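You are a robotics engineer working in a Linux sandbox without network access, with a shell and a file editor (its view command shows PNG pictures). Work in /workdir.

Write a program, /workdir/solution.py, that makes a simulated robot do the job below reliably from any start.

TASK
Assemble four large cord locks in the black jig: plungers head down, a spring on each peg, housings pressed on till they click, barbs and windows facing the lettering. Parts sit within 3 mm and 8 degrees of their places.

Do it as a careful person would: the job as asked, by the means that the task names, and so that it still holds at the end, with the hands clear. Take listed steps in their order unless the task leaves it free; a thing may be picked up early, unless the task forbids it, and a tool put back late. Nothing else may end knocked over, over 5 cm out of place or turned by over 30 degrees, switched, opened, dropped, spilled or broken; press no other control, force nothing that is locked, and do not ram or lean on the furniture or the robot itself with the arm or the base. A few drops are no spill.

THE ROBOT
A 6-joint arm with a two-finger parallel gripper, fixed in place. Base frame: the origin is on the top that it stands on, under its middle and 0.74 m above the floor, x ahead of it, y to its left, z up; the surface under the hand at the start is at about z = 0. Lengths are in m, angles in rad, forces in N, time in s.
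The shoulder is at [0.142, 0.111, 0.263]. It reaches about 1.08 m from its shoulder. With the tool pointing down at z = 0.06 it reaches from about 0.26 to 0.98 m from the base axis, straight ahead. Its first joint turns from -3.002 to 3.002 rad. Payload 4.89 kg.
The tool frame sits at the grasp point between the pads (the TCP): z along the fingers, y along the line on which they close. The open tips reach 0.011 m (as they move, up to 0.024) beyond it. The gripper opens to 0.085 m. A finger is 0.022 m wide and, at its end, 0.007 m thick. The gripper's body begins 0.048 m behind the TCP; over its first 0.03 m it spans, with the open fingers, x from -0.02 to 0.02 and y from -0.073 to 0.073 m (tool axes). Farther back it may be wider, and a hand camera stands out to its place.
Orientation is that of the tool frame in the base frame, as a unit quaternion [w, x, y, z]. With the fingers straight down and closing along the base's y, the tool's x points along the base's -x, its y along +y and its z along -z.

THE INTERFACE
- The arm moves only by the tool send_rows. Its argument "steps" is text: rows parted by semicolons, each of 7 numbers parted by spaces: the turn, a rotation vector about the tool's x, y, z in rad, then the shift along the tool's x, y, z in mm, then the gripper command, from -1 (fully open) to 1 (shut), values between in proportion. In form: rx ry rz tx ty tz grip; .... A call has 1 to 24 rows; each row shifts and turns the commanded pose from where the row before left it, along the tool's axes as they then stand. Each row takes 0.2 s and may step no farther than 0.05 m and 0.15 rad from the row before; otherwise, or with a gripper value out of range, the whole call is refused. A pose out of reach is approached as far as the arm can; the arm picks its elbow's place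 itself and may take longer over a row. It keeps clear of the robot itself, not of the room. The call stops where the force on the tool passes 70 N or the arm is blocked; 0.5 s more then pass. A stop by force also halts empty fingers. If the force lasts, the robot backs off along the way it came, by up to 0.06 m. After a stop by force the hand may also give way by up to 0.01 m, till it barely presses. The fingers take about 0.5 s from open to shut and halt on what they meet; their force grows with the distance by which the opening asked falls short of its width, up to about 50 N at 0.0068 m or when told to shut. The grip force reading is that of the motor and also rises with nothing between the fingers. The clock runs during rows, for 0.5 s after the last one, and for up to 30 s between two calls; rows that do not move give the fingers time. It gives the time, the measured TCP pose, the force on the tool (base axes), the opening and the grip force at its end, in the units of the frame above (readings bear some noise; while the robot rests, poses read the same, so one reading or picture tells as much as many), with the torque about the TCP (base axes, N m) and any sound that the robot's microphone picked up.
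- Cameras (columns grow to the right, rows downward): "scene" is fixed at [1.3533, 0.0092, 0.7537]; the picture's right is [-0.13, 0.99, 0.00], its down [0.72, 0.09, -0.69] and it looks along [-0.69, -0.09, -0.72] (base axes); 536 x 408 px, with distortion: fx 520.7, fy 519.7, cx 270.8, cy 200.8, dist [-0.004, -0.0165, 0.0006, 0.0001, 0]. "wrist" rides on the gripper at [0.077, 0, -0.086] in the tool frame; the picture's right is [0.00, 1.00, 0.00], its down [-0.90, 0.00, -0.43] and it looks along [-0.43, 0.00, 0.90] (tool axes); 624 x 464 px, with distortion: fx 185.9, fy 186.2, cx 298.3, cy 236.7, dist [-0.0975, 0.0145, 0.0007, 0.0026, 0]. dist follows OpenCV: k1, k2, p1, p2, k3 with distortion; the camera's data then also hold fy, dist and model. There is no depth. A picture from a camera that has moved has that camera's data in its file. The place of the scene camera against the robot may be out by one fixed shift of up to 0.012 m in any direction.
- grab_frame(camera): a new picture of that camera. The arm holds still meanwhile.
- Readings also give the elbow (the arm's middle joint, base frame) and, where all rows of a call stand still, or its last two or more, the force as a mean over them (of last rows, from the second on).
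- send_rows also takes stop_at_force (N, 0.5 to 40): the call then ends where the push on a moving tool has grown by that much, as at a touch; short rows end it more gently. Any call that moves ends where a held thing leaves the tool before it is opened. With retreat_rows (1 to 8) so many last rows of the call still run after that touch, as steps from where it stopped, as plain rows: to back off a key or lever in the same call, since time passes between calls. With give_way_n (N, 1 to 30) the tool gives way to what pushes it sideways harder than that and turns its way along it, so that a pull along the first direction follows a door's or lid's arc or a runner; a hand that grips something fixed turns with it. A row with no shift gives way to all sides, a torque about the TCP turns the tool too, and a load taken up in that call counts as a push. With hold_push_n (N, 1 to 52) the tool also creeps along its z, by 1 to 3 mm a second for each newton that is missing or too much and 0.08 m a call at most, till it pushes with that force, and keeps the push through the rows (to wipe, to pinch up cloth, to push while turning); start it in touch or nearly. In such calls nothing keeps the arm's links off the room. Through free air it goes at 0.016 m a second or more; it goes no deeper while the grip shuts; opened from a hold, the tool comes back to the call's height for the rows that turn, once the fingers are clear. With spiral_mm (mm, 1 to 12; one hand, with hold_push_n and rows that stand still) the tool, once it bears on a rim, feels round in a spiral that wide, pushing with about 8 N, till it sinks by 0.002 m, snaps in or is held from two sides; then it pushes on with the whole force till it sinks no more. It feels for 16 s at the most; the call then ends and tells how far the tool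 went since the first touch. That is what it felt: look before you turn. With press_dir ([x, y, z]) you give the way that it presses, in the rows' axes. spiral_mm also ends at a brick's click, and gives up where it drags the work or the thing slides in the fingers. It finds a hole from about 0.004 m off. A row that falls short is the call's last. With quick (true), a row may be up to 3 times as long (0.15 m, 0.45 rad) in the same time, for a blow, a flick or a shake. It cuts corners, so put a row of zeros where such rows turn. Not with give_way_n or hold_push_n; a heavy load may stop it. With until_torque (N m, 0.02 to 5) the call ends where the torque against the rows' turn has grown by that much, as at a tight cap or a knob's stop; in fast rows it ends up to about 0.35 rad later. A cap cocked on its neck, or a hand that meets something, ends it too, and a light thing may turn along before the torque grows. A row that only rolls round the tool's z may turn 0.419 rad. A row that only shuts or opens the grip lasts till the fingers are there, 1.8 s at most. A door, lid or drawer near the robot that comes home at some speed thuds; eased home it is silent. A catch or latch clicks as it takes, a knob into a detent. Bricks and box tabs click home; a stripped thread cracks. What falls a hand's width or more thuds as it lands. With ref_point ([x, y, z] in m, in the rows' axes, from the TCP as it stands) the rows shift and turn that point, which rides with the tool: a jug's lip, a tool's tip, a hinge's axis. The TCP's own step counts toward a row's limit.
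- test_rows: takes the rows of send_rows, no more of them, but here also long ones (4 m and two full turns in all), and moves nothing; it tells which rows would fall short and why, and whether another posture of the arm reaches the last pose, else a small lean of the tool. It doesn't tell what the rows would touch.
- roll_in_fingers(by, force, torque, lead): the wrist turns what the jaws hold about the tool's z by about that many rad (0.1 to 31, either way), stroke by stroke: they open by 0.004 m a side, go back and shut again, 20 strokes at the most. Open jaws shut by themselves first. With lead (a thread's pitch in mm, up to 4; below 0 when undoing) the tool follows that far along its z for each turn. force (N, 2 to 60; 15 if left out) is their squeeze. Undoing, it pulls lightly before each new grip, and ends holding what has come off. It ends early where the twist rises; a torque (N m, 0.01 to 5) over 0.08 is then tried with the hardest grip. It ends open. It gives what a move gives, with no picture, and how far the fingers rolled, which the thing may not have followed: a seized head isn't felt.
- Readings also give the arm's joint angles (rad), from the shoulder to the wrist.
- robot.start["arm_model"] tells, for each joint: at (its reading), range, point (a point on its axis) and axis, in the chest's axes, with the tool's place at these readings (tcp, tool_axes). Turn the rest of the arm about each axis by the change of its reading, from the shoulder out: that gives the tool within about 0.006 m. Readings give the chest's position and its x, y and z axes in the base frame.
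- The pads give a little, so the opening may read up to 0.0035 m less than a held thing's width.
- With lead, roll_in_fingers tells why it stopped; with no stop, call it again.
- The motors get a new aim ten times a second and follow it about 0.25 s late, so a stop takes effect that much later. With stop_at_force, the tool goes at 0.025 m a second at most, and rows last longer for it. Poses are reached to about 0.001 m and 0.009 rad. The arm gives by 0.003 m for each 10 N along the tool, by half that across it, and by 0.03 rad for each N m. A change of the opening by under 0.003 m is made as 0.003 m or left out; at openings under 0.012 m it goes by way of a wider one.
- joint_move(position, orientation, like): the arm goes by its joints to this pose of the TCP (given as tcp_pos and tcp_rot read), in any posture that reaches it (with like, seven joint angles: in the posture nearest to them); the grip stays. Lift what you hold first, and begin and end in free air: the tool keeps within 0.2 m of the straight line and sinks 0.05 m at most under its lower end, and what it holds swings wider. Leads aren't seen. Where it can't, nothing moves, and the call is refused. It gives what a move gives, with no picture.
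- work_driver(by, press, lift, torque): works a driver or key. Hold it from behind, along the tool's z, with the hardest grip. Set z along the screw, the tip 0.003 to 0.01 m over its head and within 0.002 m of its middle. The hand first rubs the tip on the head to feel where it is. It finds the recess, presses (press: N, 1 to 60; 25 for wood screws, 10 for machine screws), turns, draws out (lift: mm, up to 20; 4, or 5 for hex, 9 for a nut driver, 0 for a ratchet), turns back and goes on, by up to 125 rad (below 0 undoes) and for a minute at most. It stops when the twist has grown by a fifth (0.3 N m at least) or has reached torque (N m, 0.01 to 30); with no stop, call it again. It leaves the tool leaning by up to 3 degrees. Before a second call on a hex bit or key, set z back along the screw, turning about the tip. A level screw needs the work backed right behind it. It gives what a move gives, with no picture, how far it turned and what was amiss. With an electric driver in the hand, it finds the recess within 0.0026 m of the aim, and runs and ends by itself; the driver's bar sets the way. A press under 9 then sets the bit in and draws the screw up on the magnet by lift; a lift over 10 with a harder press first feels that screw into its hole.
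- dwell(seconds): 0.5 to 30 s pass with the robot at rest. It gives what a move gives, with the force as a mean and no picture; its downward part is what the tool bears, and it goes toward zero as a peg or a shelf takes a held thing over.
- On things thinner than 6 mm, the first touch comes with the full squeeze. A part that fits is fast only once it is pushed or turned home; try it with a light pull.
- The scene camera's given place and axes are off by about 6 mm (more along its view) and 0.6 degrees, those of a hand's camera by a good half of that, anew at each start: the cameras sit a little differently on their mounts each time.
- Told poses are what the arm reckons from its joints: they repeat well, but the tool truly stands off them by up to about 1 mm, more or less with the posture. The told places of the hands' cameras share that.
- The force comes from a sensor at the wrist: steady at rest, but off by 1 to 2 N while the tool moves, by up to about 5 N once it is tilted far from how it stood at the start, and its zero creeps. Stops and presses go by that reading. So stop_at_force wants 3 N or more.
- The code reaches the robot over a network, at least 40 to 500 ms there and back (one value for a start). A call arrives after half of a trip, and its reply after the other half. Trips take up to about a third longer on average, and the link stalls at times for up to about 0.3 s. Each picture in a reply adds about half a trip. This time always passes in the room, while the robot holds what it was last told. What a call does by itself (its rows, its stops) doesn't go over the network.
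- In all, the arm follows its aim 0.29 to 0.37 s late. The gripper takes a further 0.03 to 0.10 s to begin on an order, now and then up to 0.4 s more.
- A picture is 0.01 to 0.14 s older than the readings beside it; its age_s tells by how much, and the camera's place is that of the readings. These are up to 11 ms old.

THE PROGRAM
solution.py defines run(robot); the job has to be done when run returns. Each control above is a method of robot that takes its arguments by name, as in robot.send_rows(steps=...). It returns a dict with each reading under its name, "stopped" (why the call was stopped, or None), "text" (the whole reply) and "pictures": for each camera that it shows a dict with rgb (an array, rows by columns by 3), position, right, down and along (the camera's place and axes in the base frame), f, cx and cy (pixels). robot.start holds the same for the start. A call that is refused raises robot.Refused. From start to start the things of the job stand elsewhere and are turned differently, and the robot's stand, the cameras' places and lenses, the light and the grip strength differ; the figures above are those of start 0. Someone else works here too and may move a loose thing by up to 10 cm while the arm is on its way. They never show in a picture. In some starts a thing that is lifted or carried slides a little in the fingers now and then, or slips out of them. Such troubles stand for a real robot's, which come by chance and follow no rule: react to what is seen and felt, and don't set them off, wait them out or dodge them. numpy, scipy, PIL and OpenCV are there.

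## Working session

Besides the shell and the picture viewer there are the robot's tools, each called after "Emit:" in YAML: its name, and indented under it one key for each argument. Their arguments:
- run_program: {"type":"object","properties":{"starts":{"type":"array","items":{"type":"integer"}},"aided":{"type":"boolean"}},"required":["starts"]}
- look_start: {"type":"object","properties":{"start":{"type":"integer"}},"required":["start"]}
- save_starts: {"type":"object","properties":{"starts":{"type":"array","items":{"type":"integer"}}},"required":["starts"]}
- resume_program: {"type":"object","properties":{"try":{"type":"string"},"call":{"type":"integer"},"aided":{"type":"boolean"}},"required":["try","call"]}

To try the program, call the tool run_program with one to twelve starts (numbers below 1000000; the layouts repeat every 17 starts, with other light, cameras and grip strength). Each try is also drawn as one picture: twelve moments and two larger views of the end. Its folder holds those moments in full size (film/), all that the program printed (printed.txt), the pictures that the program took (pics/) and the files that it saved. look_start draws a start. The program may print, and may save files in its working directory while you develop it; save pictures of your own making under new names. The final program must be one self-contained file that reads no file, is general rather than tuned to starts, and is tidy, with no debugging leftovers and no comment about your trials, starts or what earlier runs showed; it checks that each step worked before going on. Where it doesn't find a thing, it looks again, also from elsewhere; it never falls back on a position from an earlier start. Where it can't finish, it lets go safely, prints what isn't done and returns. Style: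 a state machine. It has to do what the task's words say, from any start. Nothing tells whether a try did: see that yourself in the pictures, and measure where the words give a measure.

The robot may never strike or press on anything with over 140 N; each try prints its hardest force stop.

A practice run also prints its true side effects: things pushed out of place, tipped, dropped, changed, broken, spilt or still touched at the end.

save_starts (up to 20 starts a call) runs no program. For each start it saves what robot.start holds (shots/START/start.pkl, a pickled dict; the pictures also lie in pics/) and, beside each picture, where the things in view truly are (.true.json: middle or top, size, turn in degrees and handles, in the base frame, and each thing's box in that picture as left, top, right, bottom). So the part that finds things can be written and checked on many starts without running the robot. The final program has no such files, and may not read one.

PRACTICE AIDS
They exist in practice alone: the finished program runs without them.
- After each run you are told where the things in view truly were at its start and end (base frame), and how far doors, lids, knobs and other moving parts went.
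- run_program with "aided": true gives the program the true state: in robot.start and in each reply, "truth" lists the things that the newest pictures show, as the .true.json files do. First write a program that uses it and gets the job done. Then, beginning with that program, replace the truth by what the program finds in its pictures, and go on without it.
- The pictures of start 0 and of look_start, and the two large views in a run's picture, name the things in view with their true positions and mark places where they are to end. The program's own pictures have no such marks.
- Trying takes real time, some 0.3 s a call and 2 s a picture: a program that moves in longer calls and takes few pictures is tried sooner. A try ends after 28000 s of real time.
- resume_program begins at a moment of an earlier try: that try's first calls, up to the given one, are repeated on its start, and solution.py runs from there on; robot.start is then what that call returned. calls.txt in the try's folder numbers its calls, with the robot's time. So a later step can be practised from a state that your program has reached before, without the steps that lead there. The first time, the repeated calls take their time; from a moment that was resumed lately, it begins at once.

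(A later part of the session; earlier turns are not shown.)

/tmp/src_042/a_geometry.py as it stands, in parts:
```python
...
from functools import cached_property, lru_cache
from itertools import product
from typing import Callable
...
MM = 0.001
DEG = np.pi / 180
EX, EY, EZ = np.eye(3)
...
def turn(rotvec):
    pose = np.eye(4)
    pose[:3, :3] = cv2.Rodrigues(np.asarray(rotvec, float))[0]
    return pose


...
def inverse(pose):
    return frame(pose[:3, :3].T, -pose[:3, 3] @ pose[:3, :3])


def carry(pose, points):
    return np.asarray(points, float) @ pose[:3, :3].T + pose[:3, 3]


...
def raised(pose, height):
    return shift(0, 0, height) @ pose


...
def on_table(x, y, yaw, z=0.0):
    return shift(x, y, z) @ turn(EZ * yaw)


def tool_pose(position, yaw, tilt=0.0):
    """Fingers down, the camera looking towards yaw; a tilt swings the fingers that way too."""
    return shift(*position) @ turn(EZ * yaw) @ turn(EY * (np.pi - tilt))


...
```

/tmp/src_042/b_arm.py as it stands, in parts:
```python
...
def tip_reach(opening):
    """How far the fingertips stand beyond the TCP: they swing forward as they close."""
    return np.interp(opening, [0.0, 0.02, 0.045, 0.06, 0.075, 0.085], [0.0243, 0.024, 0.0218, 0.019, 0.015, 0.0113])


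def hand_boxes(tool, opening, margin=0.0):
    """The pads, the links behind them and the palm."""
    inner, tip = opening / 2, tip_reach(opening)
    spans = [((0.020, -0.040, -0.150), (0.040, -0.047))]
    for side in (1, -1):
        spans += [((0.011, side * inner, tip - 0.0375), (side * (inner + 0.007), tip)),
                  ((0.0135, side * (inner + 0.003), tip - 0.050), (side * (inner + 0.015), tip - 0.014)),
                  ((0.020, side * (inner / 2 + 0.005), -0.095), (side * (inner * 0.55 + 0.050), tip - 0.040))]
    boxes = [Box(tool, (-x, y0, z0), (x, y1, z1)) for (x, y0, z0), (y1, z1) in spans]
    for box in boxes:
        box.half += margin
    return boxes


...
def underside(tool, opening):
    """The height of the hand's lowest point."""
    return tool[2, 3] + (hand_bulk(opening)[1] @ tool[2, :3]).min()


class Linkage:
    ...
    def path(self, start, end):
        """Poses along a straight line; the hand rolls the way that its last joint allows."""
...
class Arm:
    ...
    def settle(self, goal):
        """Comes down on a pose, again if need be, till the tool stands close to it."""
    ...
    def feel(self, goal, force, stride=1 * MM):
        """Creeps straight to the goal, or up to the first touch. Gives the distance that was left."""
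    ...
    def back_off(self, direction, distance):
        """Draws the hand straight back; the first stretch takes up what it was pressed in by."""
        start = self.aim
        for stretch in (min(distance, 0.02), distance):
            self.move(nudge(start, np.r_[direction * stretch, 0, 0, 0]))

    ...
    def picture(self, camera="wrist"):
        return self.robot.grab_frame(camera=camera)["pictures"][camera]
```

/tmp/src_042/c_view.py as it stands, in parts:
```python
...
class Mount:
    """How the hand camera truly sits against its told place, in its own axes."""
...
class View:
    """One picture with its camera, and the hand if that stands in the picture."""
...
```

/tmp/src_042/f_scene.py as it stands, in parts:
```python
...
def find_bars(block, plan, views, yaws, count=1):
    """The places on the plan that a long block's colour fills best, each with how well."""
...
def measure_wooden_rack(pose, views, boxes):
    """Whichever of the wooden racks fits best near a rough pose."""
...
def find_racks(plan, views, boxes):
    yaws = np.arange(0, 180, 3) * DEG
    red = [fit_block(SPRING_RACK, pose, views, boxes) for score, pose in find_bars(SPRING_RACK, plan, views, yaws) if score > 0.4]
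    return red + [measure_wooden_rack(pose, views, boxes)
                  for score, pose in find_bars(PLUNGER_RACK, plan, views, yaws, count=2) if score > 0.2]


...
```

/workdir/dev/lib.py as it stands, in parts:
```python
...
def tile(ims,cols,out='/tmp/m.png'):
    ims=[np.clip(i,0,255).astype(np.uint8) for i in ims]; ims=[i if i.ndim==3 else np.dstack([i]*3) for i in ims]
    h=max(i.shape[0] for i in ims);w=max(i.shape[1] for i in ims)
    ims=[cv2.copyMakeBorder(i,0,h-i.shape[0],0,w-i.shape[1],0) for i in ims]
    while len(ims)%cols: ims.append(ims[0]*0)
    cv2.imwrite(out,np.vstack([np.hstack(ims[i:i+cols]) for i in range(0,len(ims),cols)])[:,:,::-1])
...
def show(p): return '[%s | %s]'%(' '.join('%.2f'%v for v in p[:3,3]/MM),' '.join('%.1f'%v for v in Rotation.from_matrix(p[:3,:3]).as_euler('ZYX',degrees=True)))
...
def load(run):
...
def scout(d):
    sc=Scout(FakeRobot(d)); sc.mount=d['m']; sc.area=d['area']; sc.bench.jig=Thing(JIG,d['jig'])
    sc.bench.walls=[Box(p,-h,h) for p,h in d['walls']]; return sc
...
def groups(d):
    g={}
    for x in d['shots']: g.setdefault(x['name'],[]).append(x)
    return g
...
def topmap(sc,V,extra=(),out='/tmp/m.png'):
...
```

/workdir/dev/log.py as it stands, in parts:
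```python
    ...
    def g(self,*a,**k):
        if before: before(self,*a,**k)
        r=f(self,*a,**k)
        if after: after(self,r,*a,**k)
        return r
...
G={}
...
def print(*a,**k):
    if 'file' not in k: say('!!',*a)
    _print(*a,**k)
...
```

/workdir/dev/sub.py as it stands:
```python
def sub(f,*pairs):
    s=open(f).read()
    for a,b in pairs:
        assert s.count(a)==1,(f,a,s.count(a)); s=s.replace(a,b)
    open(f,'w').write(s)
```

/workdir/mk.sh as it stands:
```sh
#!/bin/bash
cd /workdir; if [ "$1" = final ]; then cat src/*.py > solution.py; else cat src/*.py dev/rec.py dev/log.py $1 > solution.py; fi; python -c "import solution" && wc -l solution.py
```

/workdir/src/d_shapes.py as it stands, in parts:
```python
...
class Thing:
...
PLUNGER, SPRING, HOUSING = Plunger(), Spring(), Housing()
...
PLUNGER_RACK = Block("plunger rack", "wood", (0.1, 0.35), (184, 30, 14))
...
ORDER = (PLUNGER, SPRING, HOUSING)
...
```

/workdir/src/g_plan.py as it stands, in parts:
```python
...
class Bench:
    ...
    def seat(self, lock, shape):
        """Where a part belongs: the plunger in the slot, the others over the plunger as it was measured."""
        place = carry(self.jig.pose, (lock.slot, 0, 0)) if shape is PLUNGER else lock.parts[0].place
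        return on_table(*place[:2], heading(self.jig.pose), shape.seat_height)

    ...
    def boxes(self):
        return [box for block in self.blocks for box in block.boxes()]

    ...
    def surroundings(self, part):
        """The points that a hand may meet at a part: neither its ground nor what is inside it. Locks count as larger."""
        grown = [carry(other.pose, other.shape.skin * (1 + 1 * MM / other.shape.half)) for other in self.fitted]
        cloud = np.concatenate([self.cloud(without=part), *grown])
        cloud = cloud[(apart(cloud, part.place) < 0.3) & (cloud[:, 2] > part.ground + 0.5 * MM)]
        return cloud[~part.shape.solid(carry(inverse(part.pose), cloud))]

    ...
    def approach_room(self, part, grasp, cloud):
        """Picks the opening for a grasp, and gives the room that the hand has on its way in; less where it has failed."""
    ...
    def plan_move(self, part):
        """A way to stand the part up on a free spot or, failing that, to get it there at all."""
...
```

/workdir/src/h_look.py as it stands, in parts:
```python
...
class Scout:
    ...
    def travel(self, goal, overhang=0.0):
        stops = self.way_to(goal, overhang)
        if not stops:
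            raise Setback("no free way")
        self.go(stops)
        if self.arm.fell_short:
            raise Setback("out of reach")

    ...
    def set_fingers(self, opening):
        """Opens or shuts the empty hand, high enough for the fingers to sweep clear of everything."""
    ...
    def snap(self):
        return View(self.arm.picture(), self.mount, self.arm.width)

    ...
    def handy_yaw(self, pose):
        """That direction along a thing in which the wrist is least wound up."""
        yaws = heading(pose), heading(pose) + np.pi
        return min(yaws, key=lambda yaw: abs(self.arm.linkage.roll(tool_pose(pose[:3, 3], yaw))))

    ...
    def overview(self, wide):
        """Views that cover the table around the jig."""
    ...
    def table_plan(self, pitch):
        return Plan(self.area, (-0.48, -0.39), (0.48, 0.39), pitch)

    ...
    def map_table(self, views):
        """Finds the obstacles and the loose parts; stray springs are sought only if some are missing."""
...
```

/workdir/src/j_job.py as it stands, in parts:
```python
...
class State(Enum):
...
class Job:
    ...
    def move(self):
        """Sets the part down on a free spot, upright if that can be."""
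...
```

```bash
cd /workdir; grep -v "seated\|feel left\|there True\|NEW" runs/046_start122/log.txt | cut -c1-190 | head -50; echo; grep -n -B6 "!!" runs/045_start125/log.txt | cut -c1-190 | head -30; grep -B7 "spring is not in" runs/045_start122/log.txt | cut -c1-190
```

```text
   0 1934 == survey None None
  19 1962 []
  19 1962 == review None None
  55 2018 == survey 3 None
  90 2083 [('h', 0.88, 1018, -336)]
  96 2101 insp housing [1017.3 -335.5 7.1 | 78.3 0.0 -90.0] 0.89 lead 5.9 gr 0 true [1017 -336    7] y78 t90 d[-0.3 -0.5 -0.1]
  96 2101 == drag 3 housing
 102 2124    push 4 under 13.4 [ 1.4 -0.6  3.6] None
 112 2141 insp housing [997.1 -298.6 7.1 | 78.0 0.0 -90.0] 0.90 lead 6.0 gr 0 true [ 997 -299    7] y78 t90 d[-0.1 -0.4 -0.1]
 112 2141 == move 3 housing
 112 2141 pick w43.2 o51.2 tilt 25 camz -0.42 held [3.0 0.0 19.0 | 90.0 0.0 115.0] under 1.0
 126 2169    lifted w 43.3 [997.2 -298.3 27.3 | 78.2 -0.2 -90.1] true [ 997 -298   27] y79 t90 d[-0.2  0.3 -0.3]
 129 2176    carried w 43.3 [913.4 -139.4 41.7 | 0.4 0.2 -89.8] true [ 913 -139   41] y1 t90 d[-0.4  0.4 -0.7]
 143 2201 insp housing [913.0 -138.8 7.1 | 0.5 0.0 -90.0] 0.89 lead 5.5 gr 0 true [ 913 -139    7] y0 t90 d[-0.  -0.2 -0.1]
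 143 2201 == move 3 housing
 143 2201 pick w43.2 o55.2 tilt 55 camz 0.82 held [-6.5 0.0 17.5 | -90.0 0.0 145.0] under 0.8
 161 2233    lifted w 43.3 [913.0 -138.4 27.0 | 0.8 0.1 -90.1] true [ 913 -139   26] y0 t90 d[-0.  -0.6 -1. ]
 164 2240    carried w 43.3 [913.0 -138.9 48.1 | -40.0 0.2 0.2] true [ 913 -139   47] y-40 t1 d[-0.  -0.1 -1.1]
 177 2263 insp housing [913.2 -137.8 14.0 | -40.3 0.0 0.0] 0.82 lead 2.9 gr 0 true [ 913 -138   14] y-40 t0 d[-0.2 -0.2  0. ]
 177 2263 == fit 3 housing
 177 2263 pick w13.7 o25.7 tilt 0 camz 0.00 held [0.0 0.0 18.1 | 0.0 0.0 180.0] under 8.0
 190 2289    lifted w 13.7 [913.1 -137.8 34.2 | -40.6 0.1 0.1] true [ 913 -138   34] y-41 t0 d[-0.1 -0.2 -0.2]
 193 2295    carried w 13.7 [625.2 -144.2 73.0 | -179.9 -0.3 0.3] true [ 625 -144   73] y-180 t1 d[-0.2  0.2  0. ]
 207 2316 == press 3 housing
 214 2331    push 20 under 49.9 [-3.2 -0.7 18.3] snap
 217 2337 == review 3 housing
 243 2369 == finish 3 housing

62- 379  832 seated spring True [0.0 0.0 0.0 | 180.0 0.0 0.0] 1.00 lead 1.8 no truth
63- 387  843 seated plunger True [0.7 0.1 0.1 | 0.1 -0.1 0.5] 0.70 lead 1.3 no truth
64- 393  858 insp housing [574.0 -371.5 7.1 | -8.4 0.0 90.0] 0.83 lead 1.3 gr 0 no truth
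65- 393  858 == move 0 housing
66- 393  858 pick w43.2 o55.2 tilt 0 camz 0.00 held [0.0 0.0 16.0 | 90.0 0.0 -90.0] under 1.1
67- 397  870    there False 0.06 [-0.23 -1.43  0.  ]
68: 397  870 !! move: the housing has moved
--
85- 501 1074 insp housing [619.3 -340.2 7.1 | -6.6 0.0 90.0] 0.87 lead 1.8 gr 0 no truth
86- 501 1074 == move 0 housing
87- 501 1074 pick w43.2 o55.2 tilt 0 camz 0.00 held [0.0 0.0 16.0 | 90.0 0.0 -90.0] under 1.1
88- 506 1096    there True 0.93 [-0.14  0.22  0.  ]
89- 512 1109    feel left 3.8 under 1.2 xy [ 0.2  -0.24] F [-1.2  0.2  0.7] 
90- 518 1125    feel left 8.6 under 15.1 xy [-0.03  0.1 ] F [-0.9 -0.4  0.9] 
91: 518 1125 !! move: the free spot is taken
--
184-1001 2144 == review 3 housing
185-1009 2156 seated housing True [0.4 0.5 -1.0 | 0.2 0.4 0.2] 0.87 lead 2.7 no truth
186-1015 2165 seated housing True [-0.4 0.4 -1.0 | -0.2 0.3 0.2] 0.88 lead 2.8 no truth
187-1021 2174 seated housing True [0.1 1.3 -0.9 | -0.2 0.2 0.0] 0.89 lead 2.8 no truth
188-1027 2183 seated housing True [-0.5 0.4 -0.9 | -0.1 0.3 0.1] 0.90 lead 2.9 no truth
189-1027 2183 == finish 3 housing
190:1031 2189 !! clicked 4 setbacks 2 cpu 155
191:1031 2189 !! calls 1031 pics 208 t 2189
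 303  562    feel left 4.1 under 47.6 xy [ 0.03 -0.25] F [-0.5 -0.7  0.5] 
 305  564 seated spring True [0.1 -0.2 0.0 | 180.0 0.0 0.0] 1.00 lead 2.9 no truth
 313  573 seated plunger True [-0.6 -0.3 0.2 | 0.1 0.1 -2.2] 0.67 lead 1.9 no truth
 319  580 insp spring [542.3 -24.7 23.0 | -96.1 0.0 0.0] 0.90 lead 1.9 gr 14 no truth
 319  580 == fit 1 spring
 319  580 pick w4.3 o16.3 tilt 0 camz 0.00 held [0.0 0.0 25.2 | 180.0 0.0 180.0] under 24.0
 326  595    STOP stopped in row 3: the held thing left the tool; the commanded pose is now the measured one [] w 0.0 None
 326  595 !! fit: the spring is not in the fingers as it should be
```

```bash
cd /workdir && sed -n '69,100p' runs/045_start125/log.txt | grep -v seated | cut -c1-230; cat > /tmp/a.py <<'E'
exec(open('dev/lib.py').read())
d=load('045_start125'); g=groups(d); print([k for k in g if 'survey' in k])
sc=scout(d); ims=[]
for k in [k for k in g if 'survey' in k]:
    V=[x['view'] for x in g[k]]; sc.map_table(V); topmap(sc,V,[(p.place,(0,0,255)) for p in sc.bench.loose]); ims.append(cv2.imread('/tmp/m.png')[100:700,100:860,::-1])
tile(ims,2)
E
python /tmp/a.py
```

```text
 397  870 == recover 0 housing
 399  873 == survey 0 housing
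 418  907 [('h', 0.84, 683, -131), ('h', 0.84, 889, -279), ('h', 0.81, 517, -313), ('h', 0.84, 619, -341)]
 418  907 == review 0 housing
 426  937    feel left 5.1 under 48.6 xy [-0.01 -0.09] F [-0.5  0.1  1. ] 
 442  964    feel left 5.0 under 48.4 xy [ 0.6 -0.1] F [-0.7 -0.3  0.7] 
 460  995    feel left 5.0 under 48.4 xy [0.46 0.27] F [-0.5 -0.1  1. ] 
 480 1031    feel left 5.0 under 48.5 xy [-0.39 -0.5 ] F [-0.8 -0.1  0.6] 
 501 1074 insp housing [619.3 -340.2 7.1 | -6.6 0.0 90.0] 0.87 lead 1.8 gr 0 no truth
 501 1074 == move 0 housing
 501 1074 pick w43.2 o55.2 tilt 0 camz 0.00 held [0.0 0.0 16.0 | 90.0 0.0 -90.0] under 1.1
 506 1096    there True 0.93 [-0.14  0.22  0.  ]
 512 1109    feel left 3.8 under 1.2 xy [ 0.2  -0.24] F [-1.2  0.2  0.7] 
 518 1125    feel left 8.6 under 15.1 xy [-0.03  0.1 ] F [-0.9 -0.4  0.9] 
 518 1125 !! move: the free spot is taken
 518 1125 == recover 0 housing
 523 1140    feel left 6.0 under 1.6 xy [ 0.13 -0.65] F [-0.9 -0.3  0.3] 
 526 1144 == survey 0 housing
 545 1176 [('h', 0.72, 601, -72), ('h', 0.83, 683, -132), ('h', 0.72, 518, -313), ('h', 0.84, 889, -279)]
 545 1176 == review 0 housing
 551 1204    feel left 5.2 under 48.6 xy [ 0.29 -0.69] F [-0.5  0.2  0.5] 
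 571 1238    feel left 5.0 under 48.4 xy [ 0.2 -0.2] F [-0.8  0.2  0.4] 
['survey399', 'survey526']
```

View /tmp/m.png

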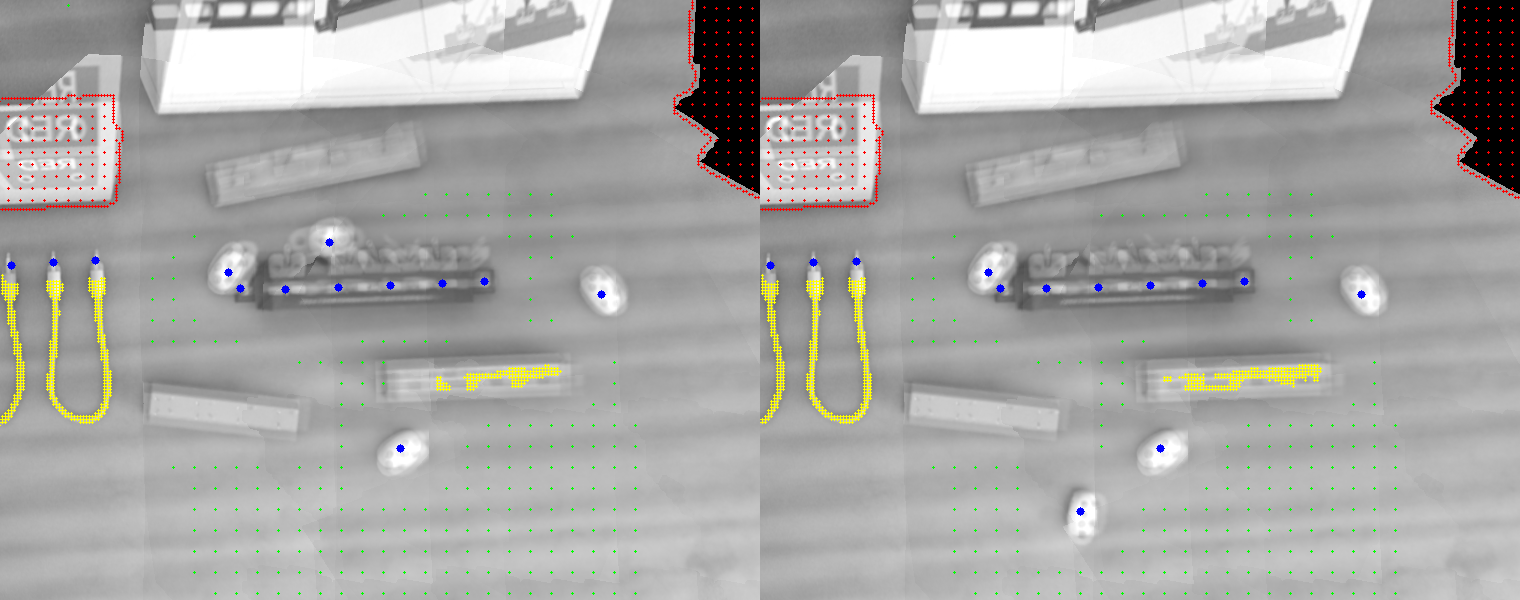

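```bash
cd /workdir && ls runs/045_start125/ && sed -n 514,524p runs/045_start125/calls.txt; grep -h "feel left" runs/04[25]_*/log.txt | awk '{print $5, $7}' | wc -l; grep -h -A1 "feel left" runs/0{39,42,45}_*/log.txt | grep -B1 "!!" | grep -v "^--" | cut -c1-150
```

```text
calls.txt
data.pkl
film
film.png
log.txt
pics
printed.txt
solution.py
514 1113.0 s send_rows
515 1114.5 s send_rows
516 1120.3 s send_rows
517 1121.9 s send_rows
518 1125.2 s send_rows
519 1126.7 s send_rows
520 1128.7 s send_rows
521 1133.5 s send_rows
522 1137.4 s send_rows
523 1140.0 s send_rows
524 1141.3 s send_rows
588
 558 1144    feel left 10.2 under 11.8 xy [ 0.31 -0.92] F [-1.7 -0.9  3.8] 
 558 1144 !! move: something is in the way of the fingers
 396  873    feel left 5.9 under 8.3 xy [1.08 0.64] F [ 0.5 -0.3  2.5] 
 396  873 !! move: something is in the way of the fingers
 591 1149    feel left 6.5 under 3.9 xy [0.39 0.04] F [ 0.  -0.5 -0.4] 
 591 1149 !! move: the fingers do not reach the ground
 939 1908    feel left 18.6 under 49.6 xy [-0.04  0.2 ] F [ 0.1 -0.2  1.6] 
 939 1908 !! fit: the housing does not go in
 152  337    feel left 6.0 under 34.0 xy [ 0.05 -0.23] F [ 0.3 -0.2  1. ] 
 152  337 !! fit: the plunger does not go in
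 567 1218    feel left 2.4 under -0.2 xy [0.52 0.06] F [ 0.4 -0.6  0.1] 
 568 1219 !! move: the spring is not in the fingers as it should be
 442  894    feel left 14.7 under 38.2 xy [0.47 0.2 ] F [-0.9 -0.1 -1.2] 
 442  894 !! move: something is in the way of the fingers
 495 1015    feel left 7.9 under 31.6 xy [-0.32 -0.34] F [-1.3  0.  -1. ] 
 495 1015 !! move: something is in the way of the fingers
 501 1035    feel left 18.2 under 48.7 xy [-0.62 -0.16] F [ 0.7 -0.9  1.1] 
 501 1035 !! fit: the housing does not go in
 783 1403    feel left 7.7 under 10.4 xy [0.93 1.34] F [0.7 0.  1.5] 
 783 1403 !! move: something is in the way of the fingers
 518 1125    feel left 8.6 under 15.1 xy [-0.03  0.1 ] F [-0.9 -0.4  0.9] 
 518 1125 !! move: the free spot is taken
```

```bash
cd /workdir && cat > /tmp/a.py <<'E'
exec(open('dev/lib.py').read())
import os,gc
for f in sorted(glob.glob('runs/039_*/data.pkl')+glob.glob('runs/042_*/data.pkl')+glob.glob('runs/045_*/data.pkl')):
    run=f.split('/')[1]; c=f'dev/cache_{run}.pkl'
    if not os.path.exists(c):
        d=pickle.load(open(f,'rb')); cal=[x for x in d['shots'] if x['name'].startswith('calibrate')]
        names=[n for n in dict.fromkeys(x['name'] for x in d['shots']) if n.startswith('survey')][:1]
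        d['shots']=cal+[x for x in d['shots'] if x['name'] in names]; pickle.dump(d,open(c,'wb')); del d,cal; gc.collect()
    d=pickle.load(open(c,'rb')); m=Mount(); m.offset=d['mount']; d['m']=m; sc=scout(d)
    V=[View(x['pic'],m,.085) for x in d['shots'] if x['name'].startswith('calibrate')][:-7]
    plan=sc.table_plan(3*MM); out=[]
    for s,p in find_bars(PLUNGER_RACK,plan,V,np.arange(0,180,3)*DEG,count=3):
        r=measure_wooden_rack(p,V,sc.bench.jig.boxes()); out.append('%.2f %s %.2f'%(s,r.shape.name[0],r.agreement))
    print(run,out,flush=True)
E
python /tmp/a.py
```

```text
039_start100 ['0.62 h 0.88', '0.50 p 0.88', '0.16 p 0.15']
039_start101 ['0.65 p 0.85', '0.63 h 0.82', '0.17 p 0.15']
039_start102 ['0.58 h 0.88', '0.42 p 0.84', '0.16 p 0.26']
039_start103 ['0.58 h 0.93', '0.49 p 0.85', '0.17 p 0.11']
039_start104 ['0.59 h 0.90', '0.53 p 0.84', '0.18 p 0.15']
039_start105 ['0.58 h 0.83', '0.42 p 0.84', '0.15 h 0.08']
039_start106 ['0.63 h 0.91', '0.55 p 0.83', '0.17 h 0.11']
039_start107 ['0.63 p 0.85', '0.56 h 0.89', '0.19 h 0.08']
039_start108 ['0.54 p 0.85', '0.53 h 0.80', '0.17 p 0.10']
042_start109 ['0.60 h 0.91', '0.39 p 0.86', '0.15 p 0.23']
042_start110 ['0.72 p 0.85', '0.61 h 0.87', '0.19 p 0.07']
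042_start111 ['0.48 h 0.84', '0.35 p 0.82', '0.18 h 0.08']
042_start112 ['0.59 p 0.85', '0.57 h 0.79', '0.18 p 0.08']
042_start113 ['0.56 h 0.80', '0.28 p 0.84', '0.17 h 0.17']
042_start114 ['0.57 h 0.89', '0.21 p 0.84', '0.16 p 0.20']
042_start115 ['0.61 h 0.88', '0.53 p 0.86', '0.18 p 0.29']
042_start116 ['0.64 h 0.83', '0.46 p 0.91', '0.17 p 0.07']
042_start117 ['0.61 h 0.81', '0.19 p 0.87', '0.17 p 0.26']
042_start118 ['0.59 h 0.85', '0.31 p 0.83', '0.15 p 0.22']
042_start119 ['0.61 p 0.86', '0.55 h 0.83', '0.21 p 0.12']
042_start120 ['0.60 h 0.90', '0.50 p 0.81', '0.18 p 0.17']
045_start121 ['0.59 h 0.89', '0.30 p 0.87', '0.16 p 0.15']
045_start122 ['0.60 h 0.85', '0.40 p 0.86', '0.17 h 0.24']
045_start123 ['0.62 h 0.83', '0.60 p 0.84', '0.18 h 0.09']
045_start124 ['0.61 h 0.87', '0.53 p 0.84', '0.18 p 0.26']
045_start125 ['0.56 h 0.77', '0.18 p 0.86', '0.17 p 0.20']
045_start126 ['0.57 h 0.80', '0.45 p 0.85', '0.18 h 0.08']
```

```bash
cd /workdir && head -20 src/a_geometry.py | grep -n import && python - <<'E'
exec(open('dev/sub.py').read())
sub('src/f_scene.py',('''    return red + [measure_wooden_rack(pose, views, boxes)
                  for score, pose in find_bars(PLUNGER_RACK, plan, views, yaws, count=2) if score > 0.2]
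''','''    wooden = (rack for score, pose in find_bars(PLUNGER_RACK, plan, views, yaws, count=4)
              for rack in [measure_wooden_rack(pose, views, boxes)] if score > 0.3 or rack.agreement > 0.5)
    return red + list(islice(wooden, 2))
'''))
sub('src/a_geometry.py',("from itertools import product","from itertools import islice, product"))
E
grep -n "jig \[" runs/045_start124/log.txt | cut -c1-120; python dev/mkres.py 045_start124 0,0,0,0; cat >> dev/x_res.py <<'E'
def EXTRA(job):
    def exp():
        w=job.worker; b=job.bench; arm=job.arm; J=b.jig.pose
        w.map_table(w.overview(False)); s=1 if J[1,1]>0 else -1
        yaw=w.handy_yaw(J)
        for op in (18*MM,):
          w.set_fingers(op)
          for kind,yw,base,gaps in (('side',yaw+np.pi/2,11,(0,.6,1.2,1.8,2.4,3,3.6)),('back',yaw,op/MM/2+7,(-1,0,1,2,4,6,8,10))):
            for gp in gaps:
                pl=carry(J,(-0.03*(1 if J[0,0]>0 else -1),s*(19.2+base+gp)*MM,0))
                tool=tool_pose(pl+EZ*tip_reach(op),yw)
                if gp==gaps[0]: w.travel(raised(tool,.05))
                arm.move(raised(tool,.03)); arm.settle(raised(tool,.025)); left=arm.feel(raised(tool,1*MM),3,stride=1*MM)
                loc=carry(inverse(J),arm.pose[:3,3])
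                print(kind,'gap %.1f'%gp,'real gap %.1f'%(abs(loc[1])/MM-19.2-base),'edge above tip %.1f'%(22-underside(arm.pose,op)/MM),'left %.1f'%(left/MM),arm.force,'w %.1f'%(arm.width/MM))
                arm.back_off(EZ,.03)
        return State.FINISH
    job.survey=exp
E
./mk.sh dev/x_res.py
```

```text
5:from dataclasses import dataclass, field
6:from enum import Enum, auto
7:from functools import cached_property, lru_cache
8:from itertools import product
9:from typing import Callable
11:import cv2
12:import numpy as np
13:from scipy import ndimage
14:from scipy.optimize import least_squares
15:from scipy.spatial import cKDTree
16:from scipy.spatial.transform import Rotation
3:  41   74 jig [703.0 -144.2 0.0 | 180.0 0.0 0.0] mount [0.3 -0.7 -9.0 | 0.1 -0.0 0.1] [('s', 0.9), ('s', 0.9), ('s', 0
8 11504
2568 solution.py
```

Emit:
resume_program:
  try: "runs/045_start124"
  call: 41
  aided: true

```text
start 124: the program ran to its end; ended at 307 s after 118 calls; force stops 0; side effects: none; picture: runs/047_start124/film.png
truly, at the start (base frame, m): large lock plunger middle [0.82, -0.001, 0.012], turned 66.0 degrees; large lock plunger middle [0.565, -0.001, 0.012], turned -150.0 degrees; large lock plunger middle [0.513, -0.182, 0.012], turned 90.0 degrees; large lock plunger middle [0.892, -0.126, 0.012], turned -80.0 degrees; large lock housing middle [0.558, -0.189, 0.007], turned -160.0 degrees; large lock housing middle [0.73, -0.093, 0.007], turned 31.0 degrees; large lock housing middle [0.469, -0.019, 0.007], turned -25.0 degrees; large lock housing middle [0.675, 0.011, 0.007], turned 105.0 degrees; yellow cord tip middle [0.435, -0.164, 0.006], turned 180.0 degrees; yellow cord tip middle [0.394, -0.164, 0.006], turned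 -180.0 degrees; red cord tip middle [0.349, -0.164, 0.006], turned 180.0 degrees; yellow drawcord middle [0.415, -0.078, 0.003]; red cord tip middle [0.308, -0.164, 0.006], turned -180.0 degrees; red drawcord middle [0.328, -0.078, 0.003]; white cord tip middle [0.263, -0.164, 0.006], turned 180.0 degrees; spring rack middle [0.587, -0.053, 0.011], turned -176.0 degrees
truly, at the end (base frame, m): large lock plunger middle [0.82, -0.001, 0.012], turned 66.0 degrees; large lock plunger middle [0.565, -0.001, 0.012], turned -150.0 degrees; large lock plunger middle [0.513, -0.182, 0.012], turned 90.0 degrees; large lock spring middle [0.568, -0.055, 0.023], turned -176.0 degrees; large lock plunger middle [0.892, -0.126, 0.012], turned -80.0 degrees; large lock spring middle [0.53, -0.058, 0.023], turned -176.0 degrees; large lock housing middle [0.558, -0.189, 0.007], turned -160.0 degrees; large lock housing middle [0.73, -0.093, 0.007], turned 31.0 degrees; large lock housing middle [0.469, -0.019, 0.007], turned -25.0 degrees; large lock housing middle [0.675, 0.011, 0.007], turned 105.0 degrees; spring rack middle [0.587, -0.053, 0.011], turned -176.0 degrees; housing rack middle [0.703, -0.235, 0.011], turned 180.0 degrees; plunger rack middle [0.826, -0.055, 0.007], turned 180.0 degrees; yellow cord tip middle [0.435, -0.164, 0.006], turned 180.0 degrees; yellow drawcord middle [0.415, -0.078, 0.003]; yellow cord tip middle [0.394, -0.164, 0.006], turned -180.0 degrees
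side gap 0.0 real gap -0.1 edge above tip 21.0 left 0.0 [0.2 0.4 0.2] w 18.5
side gap 0.6 real gap 0.4 edge above tip 21.8 left 0.0 [-0.1 -0.1  0.1] w 18.5
side gap 1.2 real gap 1.2 edge above tip 21.1 left 0.0 [0.1 0.1 0.1] w 18.5
side gap 1.8 real gap 1.9 edge above tip 21.1 left 0.0 [ 0.6 -0.3  0.2] w 18.5
side gap 2.4 real gap 2.5 edge above tip 21.2 left 0.0 [0.1 0.3 0.7] w 18.5
side gap 3.0 real gap 3.0 edge above tip 21.7 left 0.0 [-0.1  0.1  0.6] w 18.5
side gap 3.6 real gap 3.3 edge above tip 21.3 left 0.0 [ 0.2 -0.1  0.2] w 18.5
back gap -1.0 real gap -0.9 edge above tip 0.3 left 20.8 [0.3 0.4 0. ] w 18.5
back gap 0.0 real gap 0.5 edge above tip 5.4 left 15.8 [ 0.1 -0.1  1.2] w 18.5
back gap 1.0 real gap 1.0 edge above tip 5.4 left 15.7 [-0.8 -0.3  0.5] w 18.5
back gap 2.0 real gap 1.7 edge above tip 5.5 left 15.6 [-0.1  0.   0.7] w 18.5
back gap 4.0 real gap 3.7 edge above tip 5.9 left 15.2 [-0.3  0.1  0.6] w 18.5
back gap 6.0 real gap 6.2 edge above tip 9.6 left 11.5 [-0.2  0.1  0.3] w 18.5
back gap 8.0 real gap 7.8 edge above tip 21.8 left 0.0 [-0.1 -0.2  0.1] w 18.5
back gap 10.0 real gap 9.8 edge above tip 21.0 left 0.0 [ 0.  -0.3  0.4] w 18.5
Not done: lock 1 lacks plunger, spring, housing.
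Not done: lock 2 lacks plunger, spring, housing.
Not done: lock 3 lacks plunger, spring, housing.
Not done: lock 4 lacks plunger, spring, housing.
```

```bash
cd /workdir && python dev/mkres.py 045_start124 0,0,0,0; cat >> dev/x_res.py <<'E'
def EXTRA(job):
    def exp():
        w=job.worker; b=job.bench; arm=job.arm; J=b.jig.pose
        w.map_table(w.overview(False)); s0=1 if J[1,1]>0 else -1
        yaw=w.handy_yaw(J)
        for op,x,s,kind,gaps in ((18,52,s0,'back',(1,3,5,6,7)),(18,0,-s0,'back',(1,3,5,6,7)),(45,52,s0,'back',(1,3,5,6,7,8)),(0,52,s0,'back',(1,3,5,6,7)),(18,52,s0,'side',(-1.5,-1,-.5,0)),(18,0,-s0,'side',(-1,-.5,0,1))):
            op*=MM; w.set_fingers(op); yw,base=(yaw,op/MM/2+7) if kind=='back' else (yaw+np.pi/2,11); out=[]
            for gp in gaps:
                pl=carry(J,(x*MM,s*(19.2+base+gp)*MM,0))
                tool=tool_pose(pl+EZ*tip_reach(op),yw)
                if gp==gaps[0]: w.travel(raised(tool,.05))
                arm.move(raised(tool,.03)); arm.settle(raised(tool,.025)); left=arm.feel(raised(tool,1*MM),3,stride=1*MM)
                loc=carry(inverse(J),arm.pose[:3,3])
                out.append('%.1f:%.1f'%(abs(loc[1])/MM-19.2-base,22-underside(arm.pose,op)/MM))
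                if gp==3: G['R'].tag='t'; w.snap(); arm.picture('scene')
                arm.back_off(EZ,.03)
            print(kind,op/MM,x,s,out)
        return State.FINISH
    job.survey=exp; job.finish=lambda:0
E
./mk.sh dev/x_res.py
```

```text
8 11504
2569 solution.py
```

Emit:
resume_program:
  try: "runs/045_start124"
  call: 41

```text
start 124: the program ran to its end; ended at 443 s after 215 calls; force stops 0; side effects: none; picture: runs/048_start124/film.png
truly, at the start (base frame, m): large lock plunger middle [0.82, -0.001, 0.012], turned 66.0 degrees; large lock plunger middle [0.565, -0.001, 0.012], turned -150.0 degrees; large lock plunger middle [0.513, -0.182, 0.012], turned 90.0 degrees; large lock plunger middle [0.892, -0.126, 0.012], turned -80.0 degrees; large lock housing middle [0.558, -0.189, 0.007], turned -160.0 degrees; large lock housing middle [0.73, -0.093, 0.007], turned 31.0 degrees; large lock housing middle [0.469, -0.019, 0.007], turned -25.0 degrees; large lock housing middle [0.675, 0.011, 0.007], turned 105.0 degrees; yellow cord tip middle [0.435, -0.164, 0.006], turned 180.0 degrees; yellow cord tip middle [0.394, -0.164, 0.006], turned -180.0 degrees; red cord tip middle [0.349, -0.164, 0.006], turned 180.0 degrees; yellow drawcord middle [0.415, -0.078, 0.003]; red cord tip middle [0.308, -0.164, 0.006], turned -180.0 degrees; red drawcord middle [0.328, -0.078, 0.003]; white cord tip middle [0.263, -0.164, 0.006], turned 180.0 degrees; spring rack middle [0.587, -0.053, 0.011], turned -176.0 degrees
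truly, at the end (base frame, m): large lock plunger middle [0.82, -0.001, 0.012], turned 66.0 degrees; large lock plunger middle [0.565, -0.001, 0.012], turned -150.0 degrees; large lock plunger middle [0.513, -0.182, 0.012], turned 90.0 degrees; large lock plunger middle [0.892, -0.126, 0.012], turned -80.0 degrees; large lock spring middle [0.53, -0.058, 0.023], turned -176.0 degrees; large lock housing middle [0.558, -0.189, 0.007], turned -160.0 degrees; large lock housing middle [0.73, -0.093, 0.007], turned 31.0 degrees; large lock housing middle [0.469, -0.019, 0.007], turned -25.0 degrees; large lock housing middle [0.675, 0.011, 0.007], turned 105.0 degrees; housing rack middle [0.703, -0.235, 0.011], turned 180.0 degrees; spring rack middle [0.587, -0.053, 0.011], turned -176.0 degrees; plunger rack middle [0.826, -0.055, 0.007], turned 180.0 degrees; leaflet middle [0.817, -0.404, 0.133], turned 178.0 degrees; yellow cord tip middle [0.435, -0.164, 0.006], turned 180.0 degrees; yellow drawcord middle [0.415, -0.078, 0.003]; yellow cord tip middle [0.394, -0.164, 0.006], turned -180.0 degrees
back 18.0 52 -1 ['1.4:5.6', '3.4:5.8', '5.1:7.5', '6.3:9.8', '7.2:20.4']
back 18.0 0 1 ['1.5:0.8', '3.4:5.7', '5.1:5.8', '6.2:5.7', '7.6:9.0']
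back 45.0 52 -1 ['0.8:5.5', '2.6:5.8', '5.6:8.2', '5.7:8.1', '6.8:8.3', '7.8:8.2']
back 0.0 52 -1 ['1.3:6.1', '3.4:6.6', '5.2:11.1', '6.2:20.7', '6.8:21.5']
side 18.0 52 -1 ['-1.9:-0.1', '-1.5:-0.3', '-0.8:-0.3', '0.1:21.1']
side 18.0 0 1 ['-0.9:-0.1', '-0.7:-0.3', '-0.2:-0.1', '0.9:-0.4']
```

```bash
cd /workdir; grep -n "hand_boxes" src/*.py; python - <<'E'
exec(open('dev/sub.py').read())
sub('src/b_arm.py',("((0.0135, side * (inner + 0.003), tip - 0.050), (side * (inner + 0.015), tip - 0.014)),","((0.0113, side * (inner + 0.003), tip - 0.050), (side * (inner + 0.0135), tip - 0.0055)),"))
E
cat > /tmp/a2.py <<'E'
exec(open('dev/lib.py').read())
d=load('044_start113'); g=groups(d); sc=scout(d); b=sc.bench
for l,k in zip(b.locks,(2,2,2,1)):
    for s in ORDER[:k]: l.parts.append(Thing(s,b.seat(l,s)))
sc.map_table([x['view'] for x in g['survey194']])
b.loose=[p for p in b.loose if p.shape is HOUSING and p.merit>.7]
p=Thing(SPRING,on_table(.5139,.3874,45.1*DEG,.0242)@turn(EY*np.pi/2),ground=.022); b.loose.append(p)
t=time.time(); pl=b.plan_move(p); print(time.time()-t)
if pl: gr=pl[0]; print(show(gr.held),gr.opening,gr.away,b.approach_room(p,gr,b.surroundings(p)),show(pl[1]))
v=g['survey194'][0]['view']; im=v.rgb.copy(); im[v.unobstructed<.9,1]=160; x=load('048_start124')['shots']; S=[s for s in x if s['name']=='t' and s['pic']['rgb'].shape[1]==624]
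im2=S[0]['view'].rgb.copy(); im2[S[0]['view'].unobstructed<.9,1]=160
tile([cv2.resize(i[200:,100:500],None,fx=1.8,fy=1.8) for i in (im,im2)],2)
E
python /tmp/a2.py; cat dev/t_mc.py | cut -c1-250; ls dev/bench_*
```

```text
src/b_arm.py:12:def hand_boxes(tool, opening, margin=0.0):
src/b_arm.py:29:    boxes = hand_boxes(np.eye(4), opening) + [Box(np.eye(4), (-0.0375, -0.045, -0.16), (0.0375, 0.045, -0.078)),
src/c_view.py:26:        self.hand = [] if opening is None else hand_boxes(self.tool, opening, margin=1 * MM)
8.410446882247925
[-9.20 0.00 22.53 | -90.0 -90.0 0.0] 0.0235 [-0.14  0.14  0.98] -0.00020847870671794264 [372.92 364.13 2.20 | 80.0 90.0 0.0]
import os; os.environ['OMP_NUM_THREADS']=os.environ['OPENBLAS_NUM_THREADS']='1'
exec(open('/workdir/dev/lib.py').read())
from multiprocessing import Pool
cv2.setNumThreads(1)
N=int(sys.argv[1])
def bench_of(run):
    f='/workdir/dev/bench_%s.pkl'%run
    if not os.path.exists(f):
        d=load(run); sc=scout(d); b=sc.bench; g=groups(d)
        k=[k for k in g if k.startswith('calibrate')][0]; V=[x['view'] for x in g[k]][:-7]
        sc.map_table(V)
        pickle.dump(dict(d={k:d[k] for k in('start','area','jig','walls')},clutter=b.clutter,spots=b.spots,bulk=b.bulk_map[1],racks=[(r.shape.name,r.pose) for r in b.racks]),open(f,'wb'))
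    c=pickle.load(open(f,'rb')); c['d']['m']=Mount(); sc=scout(c['d']); b=sc.bench
    b.clutter,b.spots,b.bulk_map=c['clutter'],c['spots'],(sc.table_plan(3*MM),c['bulk'])
    b.racks=[Thing({x.name:x for x in(SPRING_RACK,PLUNGER_RACK,HOUSING_RACK)}[n],p) for n,p in c['racks']]
    return sc,None
def work(run):
    sc,V=bench_of(run); b=sc.bench; rng=np.random.default_rng(int(run[-3:])); out=[]
    front=np.sign((b.jig.place-b.walls[0].pose[:3,3])@b.jig.pose[:3,1]) if b.walls else 1
    while len(out)<N:
        shape=[PLUNGER,HOUSING,HOUSING,SPRING][rng.integers(4)]
        for l in b.locks:
            l.parts=[]
            for s in ORDER[:ORDER.index(shape)]: l.parts.append(Thing(s,b.seat(l,s)))
        rests=shape.upright()+shape.flat()+([shape.upright()[0]@turn(EX*np.pi)] if shape is HOUSING else [])
        i=rng.integers(len(rests))
        xy=carry(b.jig.pose,(rng.uniform(-.27,.27),front*rng.uniform(-.2,.2),0))
        p=Thing(shape,on_table(*xy[:2],rng.uniform(-np.pi,np.pi))@rests[i],.8,.8)
        P=p.points()
        if any(w.distance(P).min()<0 for w in b.walls) or any(x.distance(P).min()<0 for x in b.boxes()) or b.bulk_distance(P).min()<3*MM: continue
        if cKDTree(b.clutter[:,:2]).query(P[:,:2])[0].min()<2*MM: continue
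        b.loose=[p]; t=time.process_time(); pose=p.pose.copy()
        how='fit' if b.plan_fitting(p,b.seat(b.locks[1],shape)) else None
        if not how:
            pl=b.plan_move(p); how=pl and ('up' if Thing(shape,pl[1]).upright else 'move')
        if not how and hasattr(b,'plan_drag'): how=b.plan_drag(p) and 'drag'
        near=dict(wall=min(w.distance(P).min() for w in b.walls),bulk=b.bulk_distance(P).min(),block=min(x.distance(P).min() for x in b.boxes()),clut=cKDTree(b.clutter[:,:2]).query(P[:,:2])[0].min(),reach=b.linkage.spare_reach(tool_pose(p.place+EZ*.0
        out.append((run,shape.name,i,pose,how,time.process_time()-t,near))
    return out
def redo(run):
    sc,V=bench_of(run); b=sc.bench; out=[]
    for r in pickle.load(open('/tmp/mc0.pkl','rb')):
        if r[0]!=run or r[4]: continue
        shape={x.name:x for x in ORDER}[r[1]]
        for l in b.locks:
            l.parts=[]
            for s in ORDER[:ORDER.index(shape)]: l.parts.append(Thing(s,b.seat(l,s)))
        p=Thing(shape,r[3].copy(),.8,.8); b.loose=[p]; how=''; t=time.process_time()
        for k in range(4):
            if b.plan_fitting(p,b.seat(b.locks[1],shape)) or b.plan_move(p): how+='move'; break
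            pl=b.plan_drag(p)
            if not pl: how=None if not how else how+'STUCK'; break
            e=carry(pl[0],[[x,0,tip_reach(0)] for x in(-.011,.011)]); assert abs(e[:,2].min()-p.points()[:,2].max())<.0012
            how+='drag '; p.pose=shift(*pl[1])@p.pose
        out.append((*r[:4],how,time.process_time()-t,r[6]))
    return out
if N==0: work=redo
if __name__=='__main__':
    R=sum(Pool(2,maxtasksperchild=1).map(work,sys.argv[2:],1),[]); pickle.dump(R,open('/tmp/mc.pkl','wb'))
    from collections import Counter
    for key in sorted({(r[1],r[2]) for r in R}): print(key,dict(Counter(r[4] for r in R if (r[1],r[2])==key)),'t max %.1f'%max(r[5] for r in R if (r[1],r[2])==key))
    for r in R:
        if not r[4]: print(r[0][-3:],r[1],r[2],np.round(r[3][:2,3]/MM).astype(int),'yaw %.0f'%(heading(r[3])/DEG),{k:round(v/MM) for k,v in r[6].items() if v<.08})
dev/bench_039_start100.pkl
dev/bench_039_start102.pkl
dev/bench_039_start103.pkl
dev/bench_039_start104.pkl
dev/bench_039_start105.pkl
dev/bench_039_start106.pkl
dev/bench_039_start107.pkl
dev/bench_039_start108.pkl<sys>:0: UserWarning: Gimbal lock detected. Setting third angle to zero since it is not possible to uniquely determine all angles.
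```

View /tmp/m.png

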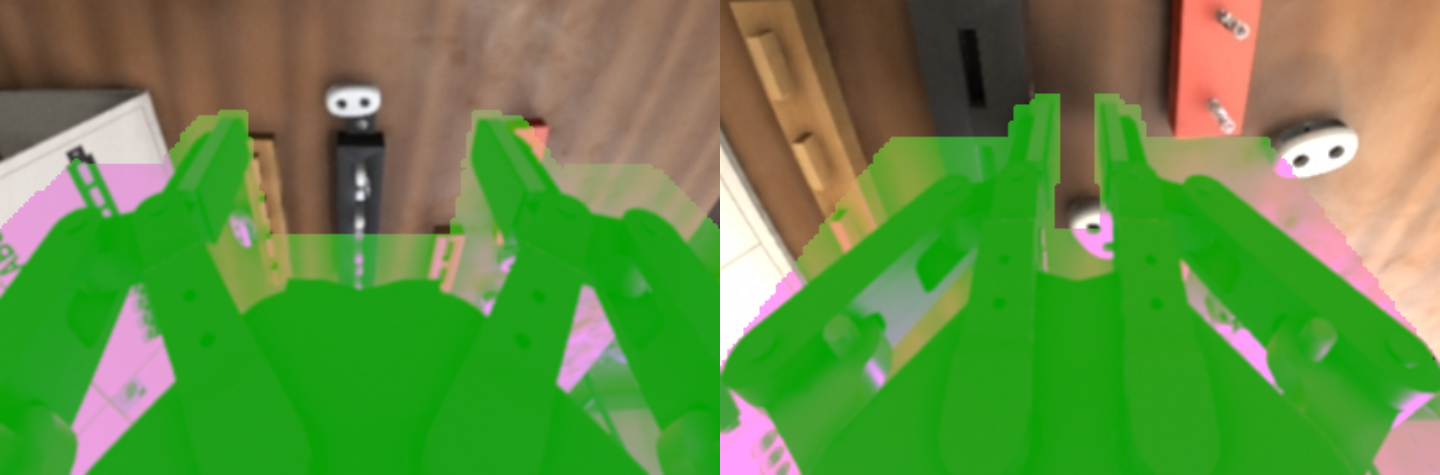

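```bash
cd /workdir && time python dev/t_mc.py 50 039_start100 039_start102 039_start103 039_start104 039_start105 039_start106 039_start107 039_start108 2>&1 | tail -32; python dev/mkres.py 042_start113 2,2,2,1; ./mk.sh dev/x_res.py
```

```text
('housing', np.int64(0)) {'drag': 2, 'fit': 38, 'up': 10} t max 8.8
('housing', np.int64(1)) {'up': 25, 'move': 30, 'drag': 1} t max 5.5
('housing', np.int64(2)) {'drag': 2, 'move': 18, 'up': 25} t max 25.0
('housing', np.int64(3)) {'move': 49, 'drag': 4} t max 25.3
('plunger', np.int64(0)) {'fit': 17, 'up': 8, 'move': 1} t max 9.5
('plunger', np.int64(1)) {'move': 15, 'up': 20, 'drag': 1} t max 2.4
('plunger', np.int64(2)) {'move': 21, 'up': 11, 'drag': 2} t max 2.7
('spring', np.int64(0)) {'up': 11, 'fit': 28, None: 1} t max 36.8
('spring', np.int64(1)) {'move': 20, 'up': 9, 'drag': 1} t max 9.1
('spring', np.int64(2)) {'move': 21, 'up': 9} t max 5.8
107 spring 0 [ 621 -123] yaw 112 {'block': 1}
8 13424
2550 solution.py
real	6m57.644s
user	12m58.896s
sys	0m0.283s
```

Emit:
resume_program:
  try: "runs/042_start113"
  call: 391
  aided: true

```text
start 113: the program ran to its end; ended at 2566 s after 1017 calls; force stops 0; side effects: none; picture: runs/049_start113/film.png
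truly, at the start (base frame, m): large lock plunger middle [0.488, 0.436, 0.012], turned 60.0 degrees; large lock spring middle [0.458, 0.547, 0.023], turned -129.0 degrees; large lock plunger middle [0.574, 0.515, 0.012], turned -136.0 degrees; large lock spring middle [0.435, 0.517, 0.023], turned -129.0 degrees; large lock plunger middle [0.485, 0.26, 0.012], turned -171.0 degrees; large lock plunger middle [0.443, 0.7, 0.012], turned -160.0 degrees; large lock housing middle [0.554, 0.667, 0.007], turned -114.0 degrees; large lock housing middle [0.652, 0.352, 0.012], turned 46.0 degrees; large lock housing middle [0.467, 0.322, 0.007], turned -40.0 degrees; large lock housing middle [0.483, 0.605, 0.007], turned 148.0 degrees; yellow cord tip middle [0.389, 0.227, 0.006], turned -135.0 degrees; yellow drawcord middle [0.313, 0.274, 0.003]; yellow cord tip middle [0.359, 0.198, 0.006], turned -135.0 degrees; spring rack middle [0.423, 0.502, 0.011], turned -129.0 degrees; red cord tip middle [0.328, 0.167, 0.006], turned -135.0 degrees; red drawcord middle [0.251, 0.212, 0.003]
truly, at the end (base frame, m): large lock plunger middle [0.582, 0.448, 0.028], turned -135.0 degrees; large lock plunger middle [0.619, 0.485, 0.028], turned -135.0 degrees; large lock housing middle [0.619, 0.485, 0.037], turned -135.0 degrees; large lock housing middle [0.509, 0.375, 0.037], turned -135.0 degrees; large lock housing middle [0.582, 0.448, 0.037], turned -135.0 degrees; large lock housing middle [0.546, 0.411, 0.037], turned -135.0 degrees; spring rack middle [0.423, 0.503, 0.011], turned -129.0 degrees; plunger rack middle [0.571, 0.571, 0.007], turned -135.0 degrees; housing rack middle [0.627, 0.366, 0.011], turned -135.0 degrees; yellow cord tip middle [0.389, 0.227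, 0.006], turned -135.0 degrees; yellow drawcord middle [0.313, 0.274, 0.003]; yellow cord tip middle [0.359, 0.198, 0.006], turned -135.0 degrees; leaflet middle [0.803, 0.286, 0.133], turned -134.0 degrees; red cord tip middle [0.328, 0.167, 0.006], turned -135.0 degrees; red drawcord middle [0.251, 0.212, 0.003]; red cord tip middle [0.298, 0.137, 0.006], turned -135.0 degrees
move: the spring is not in the fingers as it should be
move: something is in the way of the fingers
move: something is in the way of the fingers
move: something is in the way of the fingers
```

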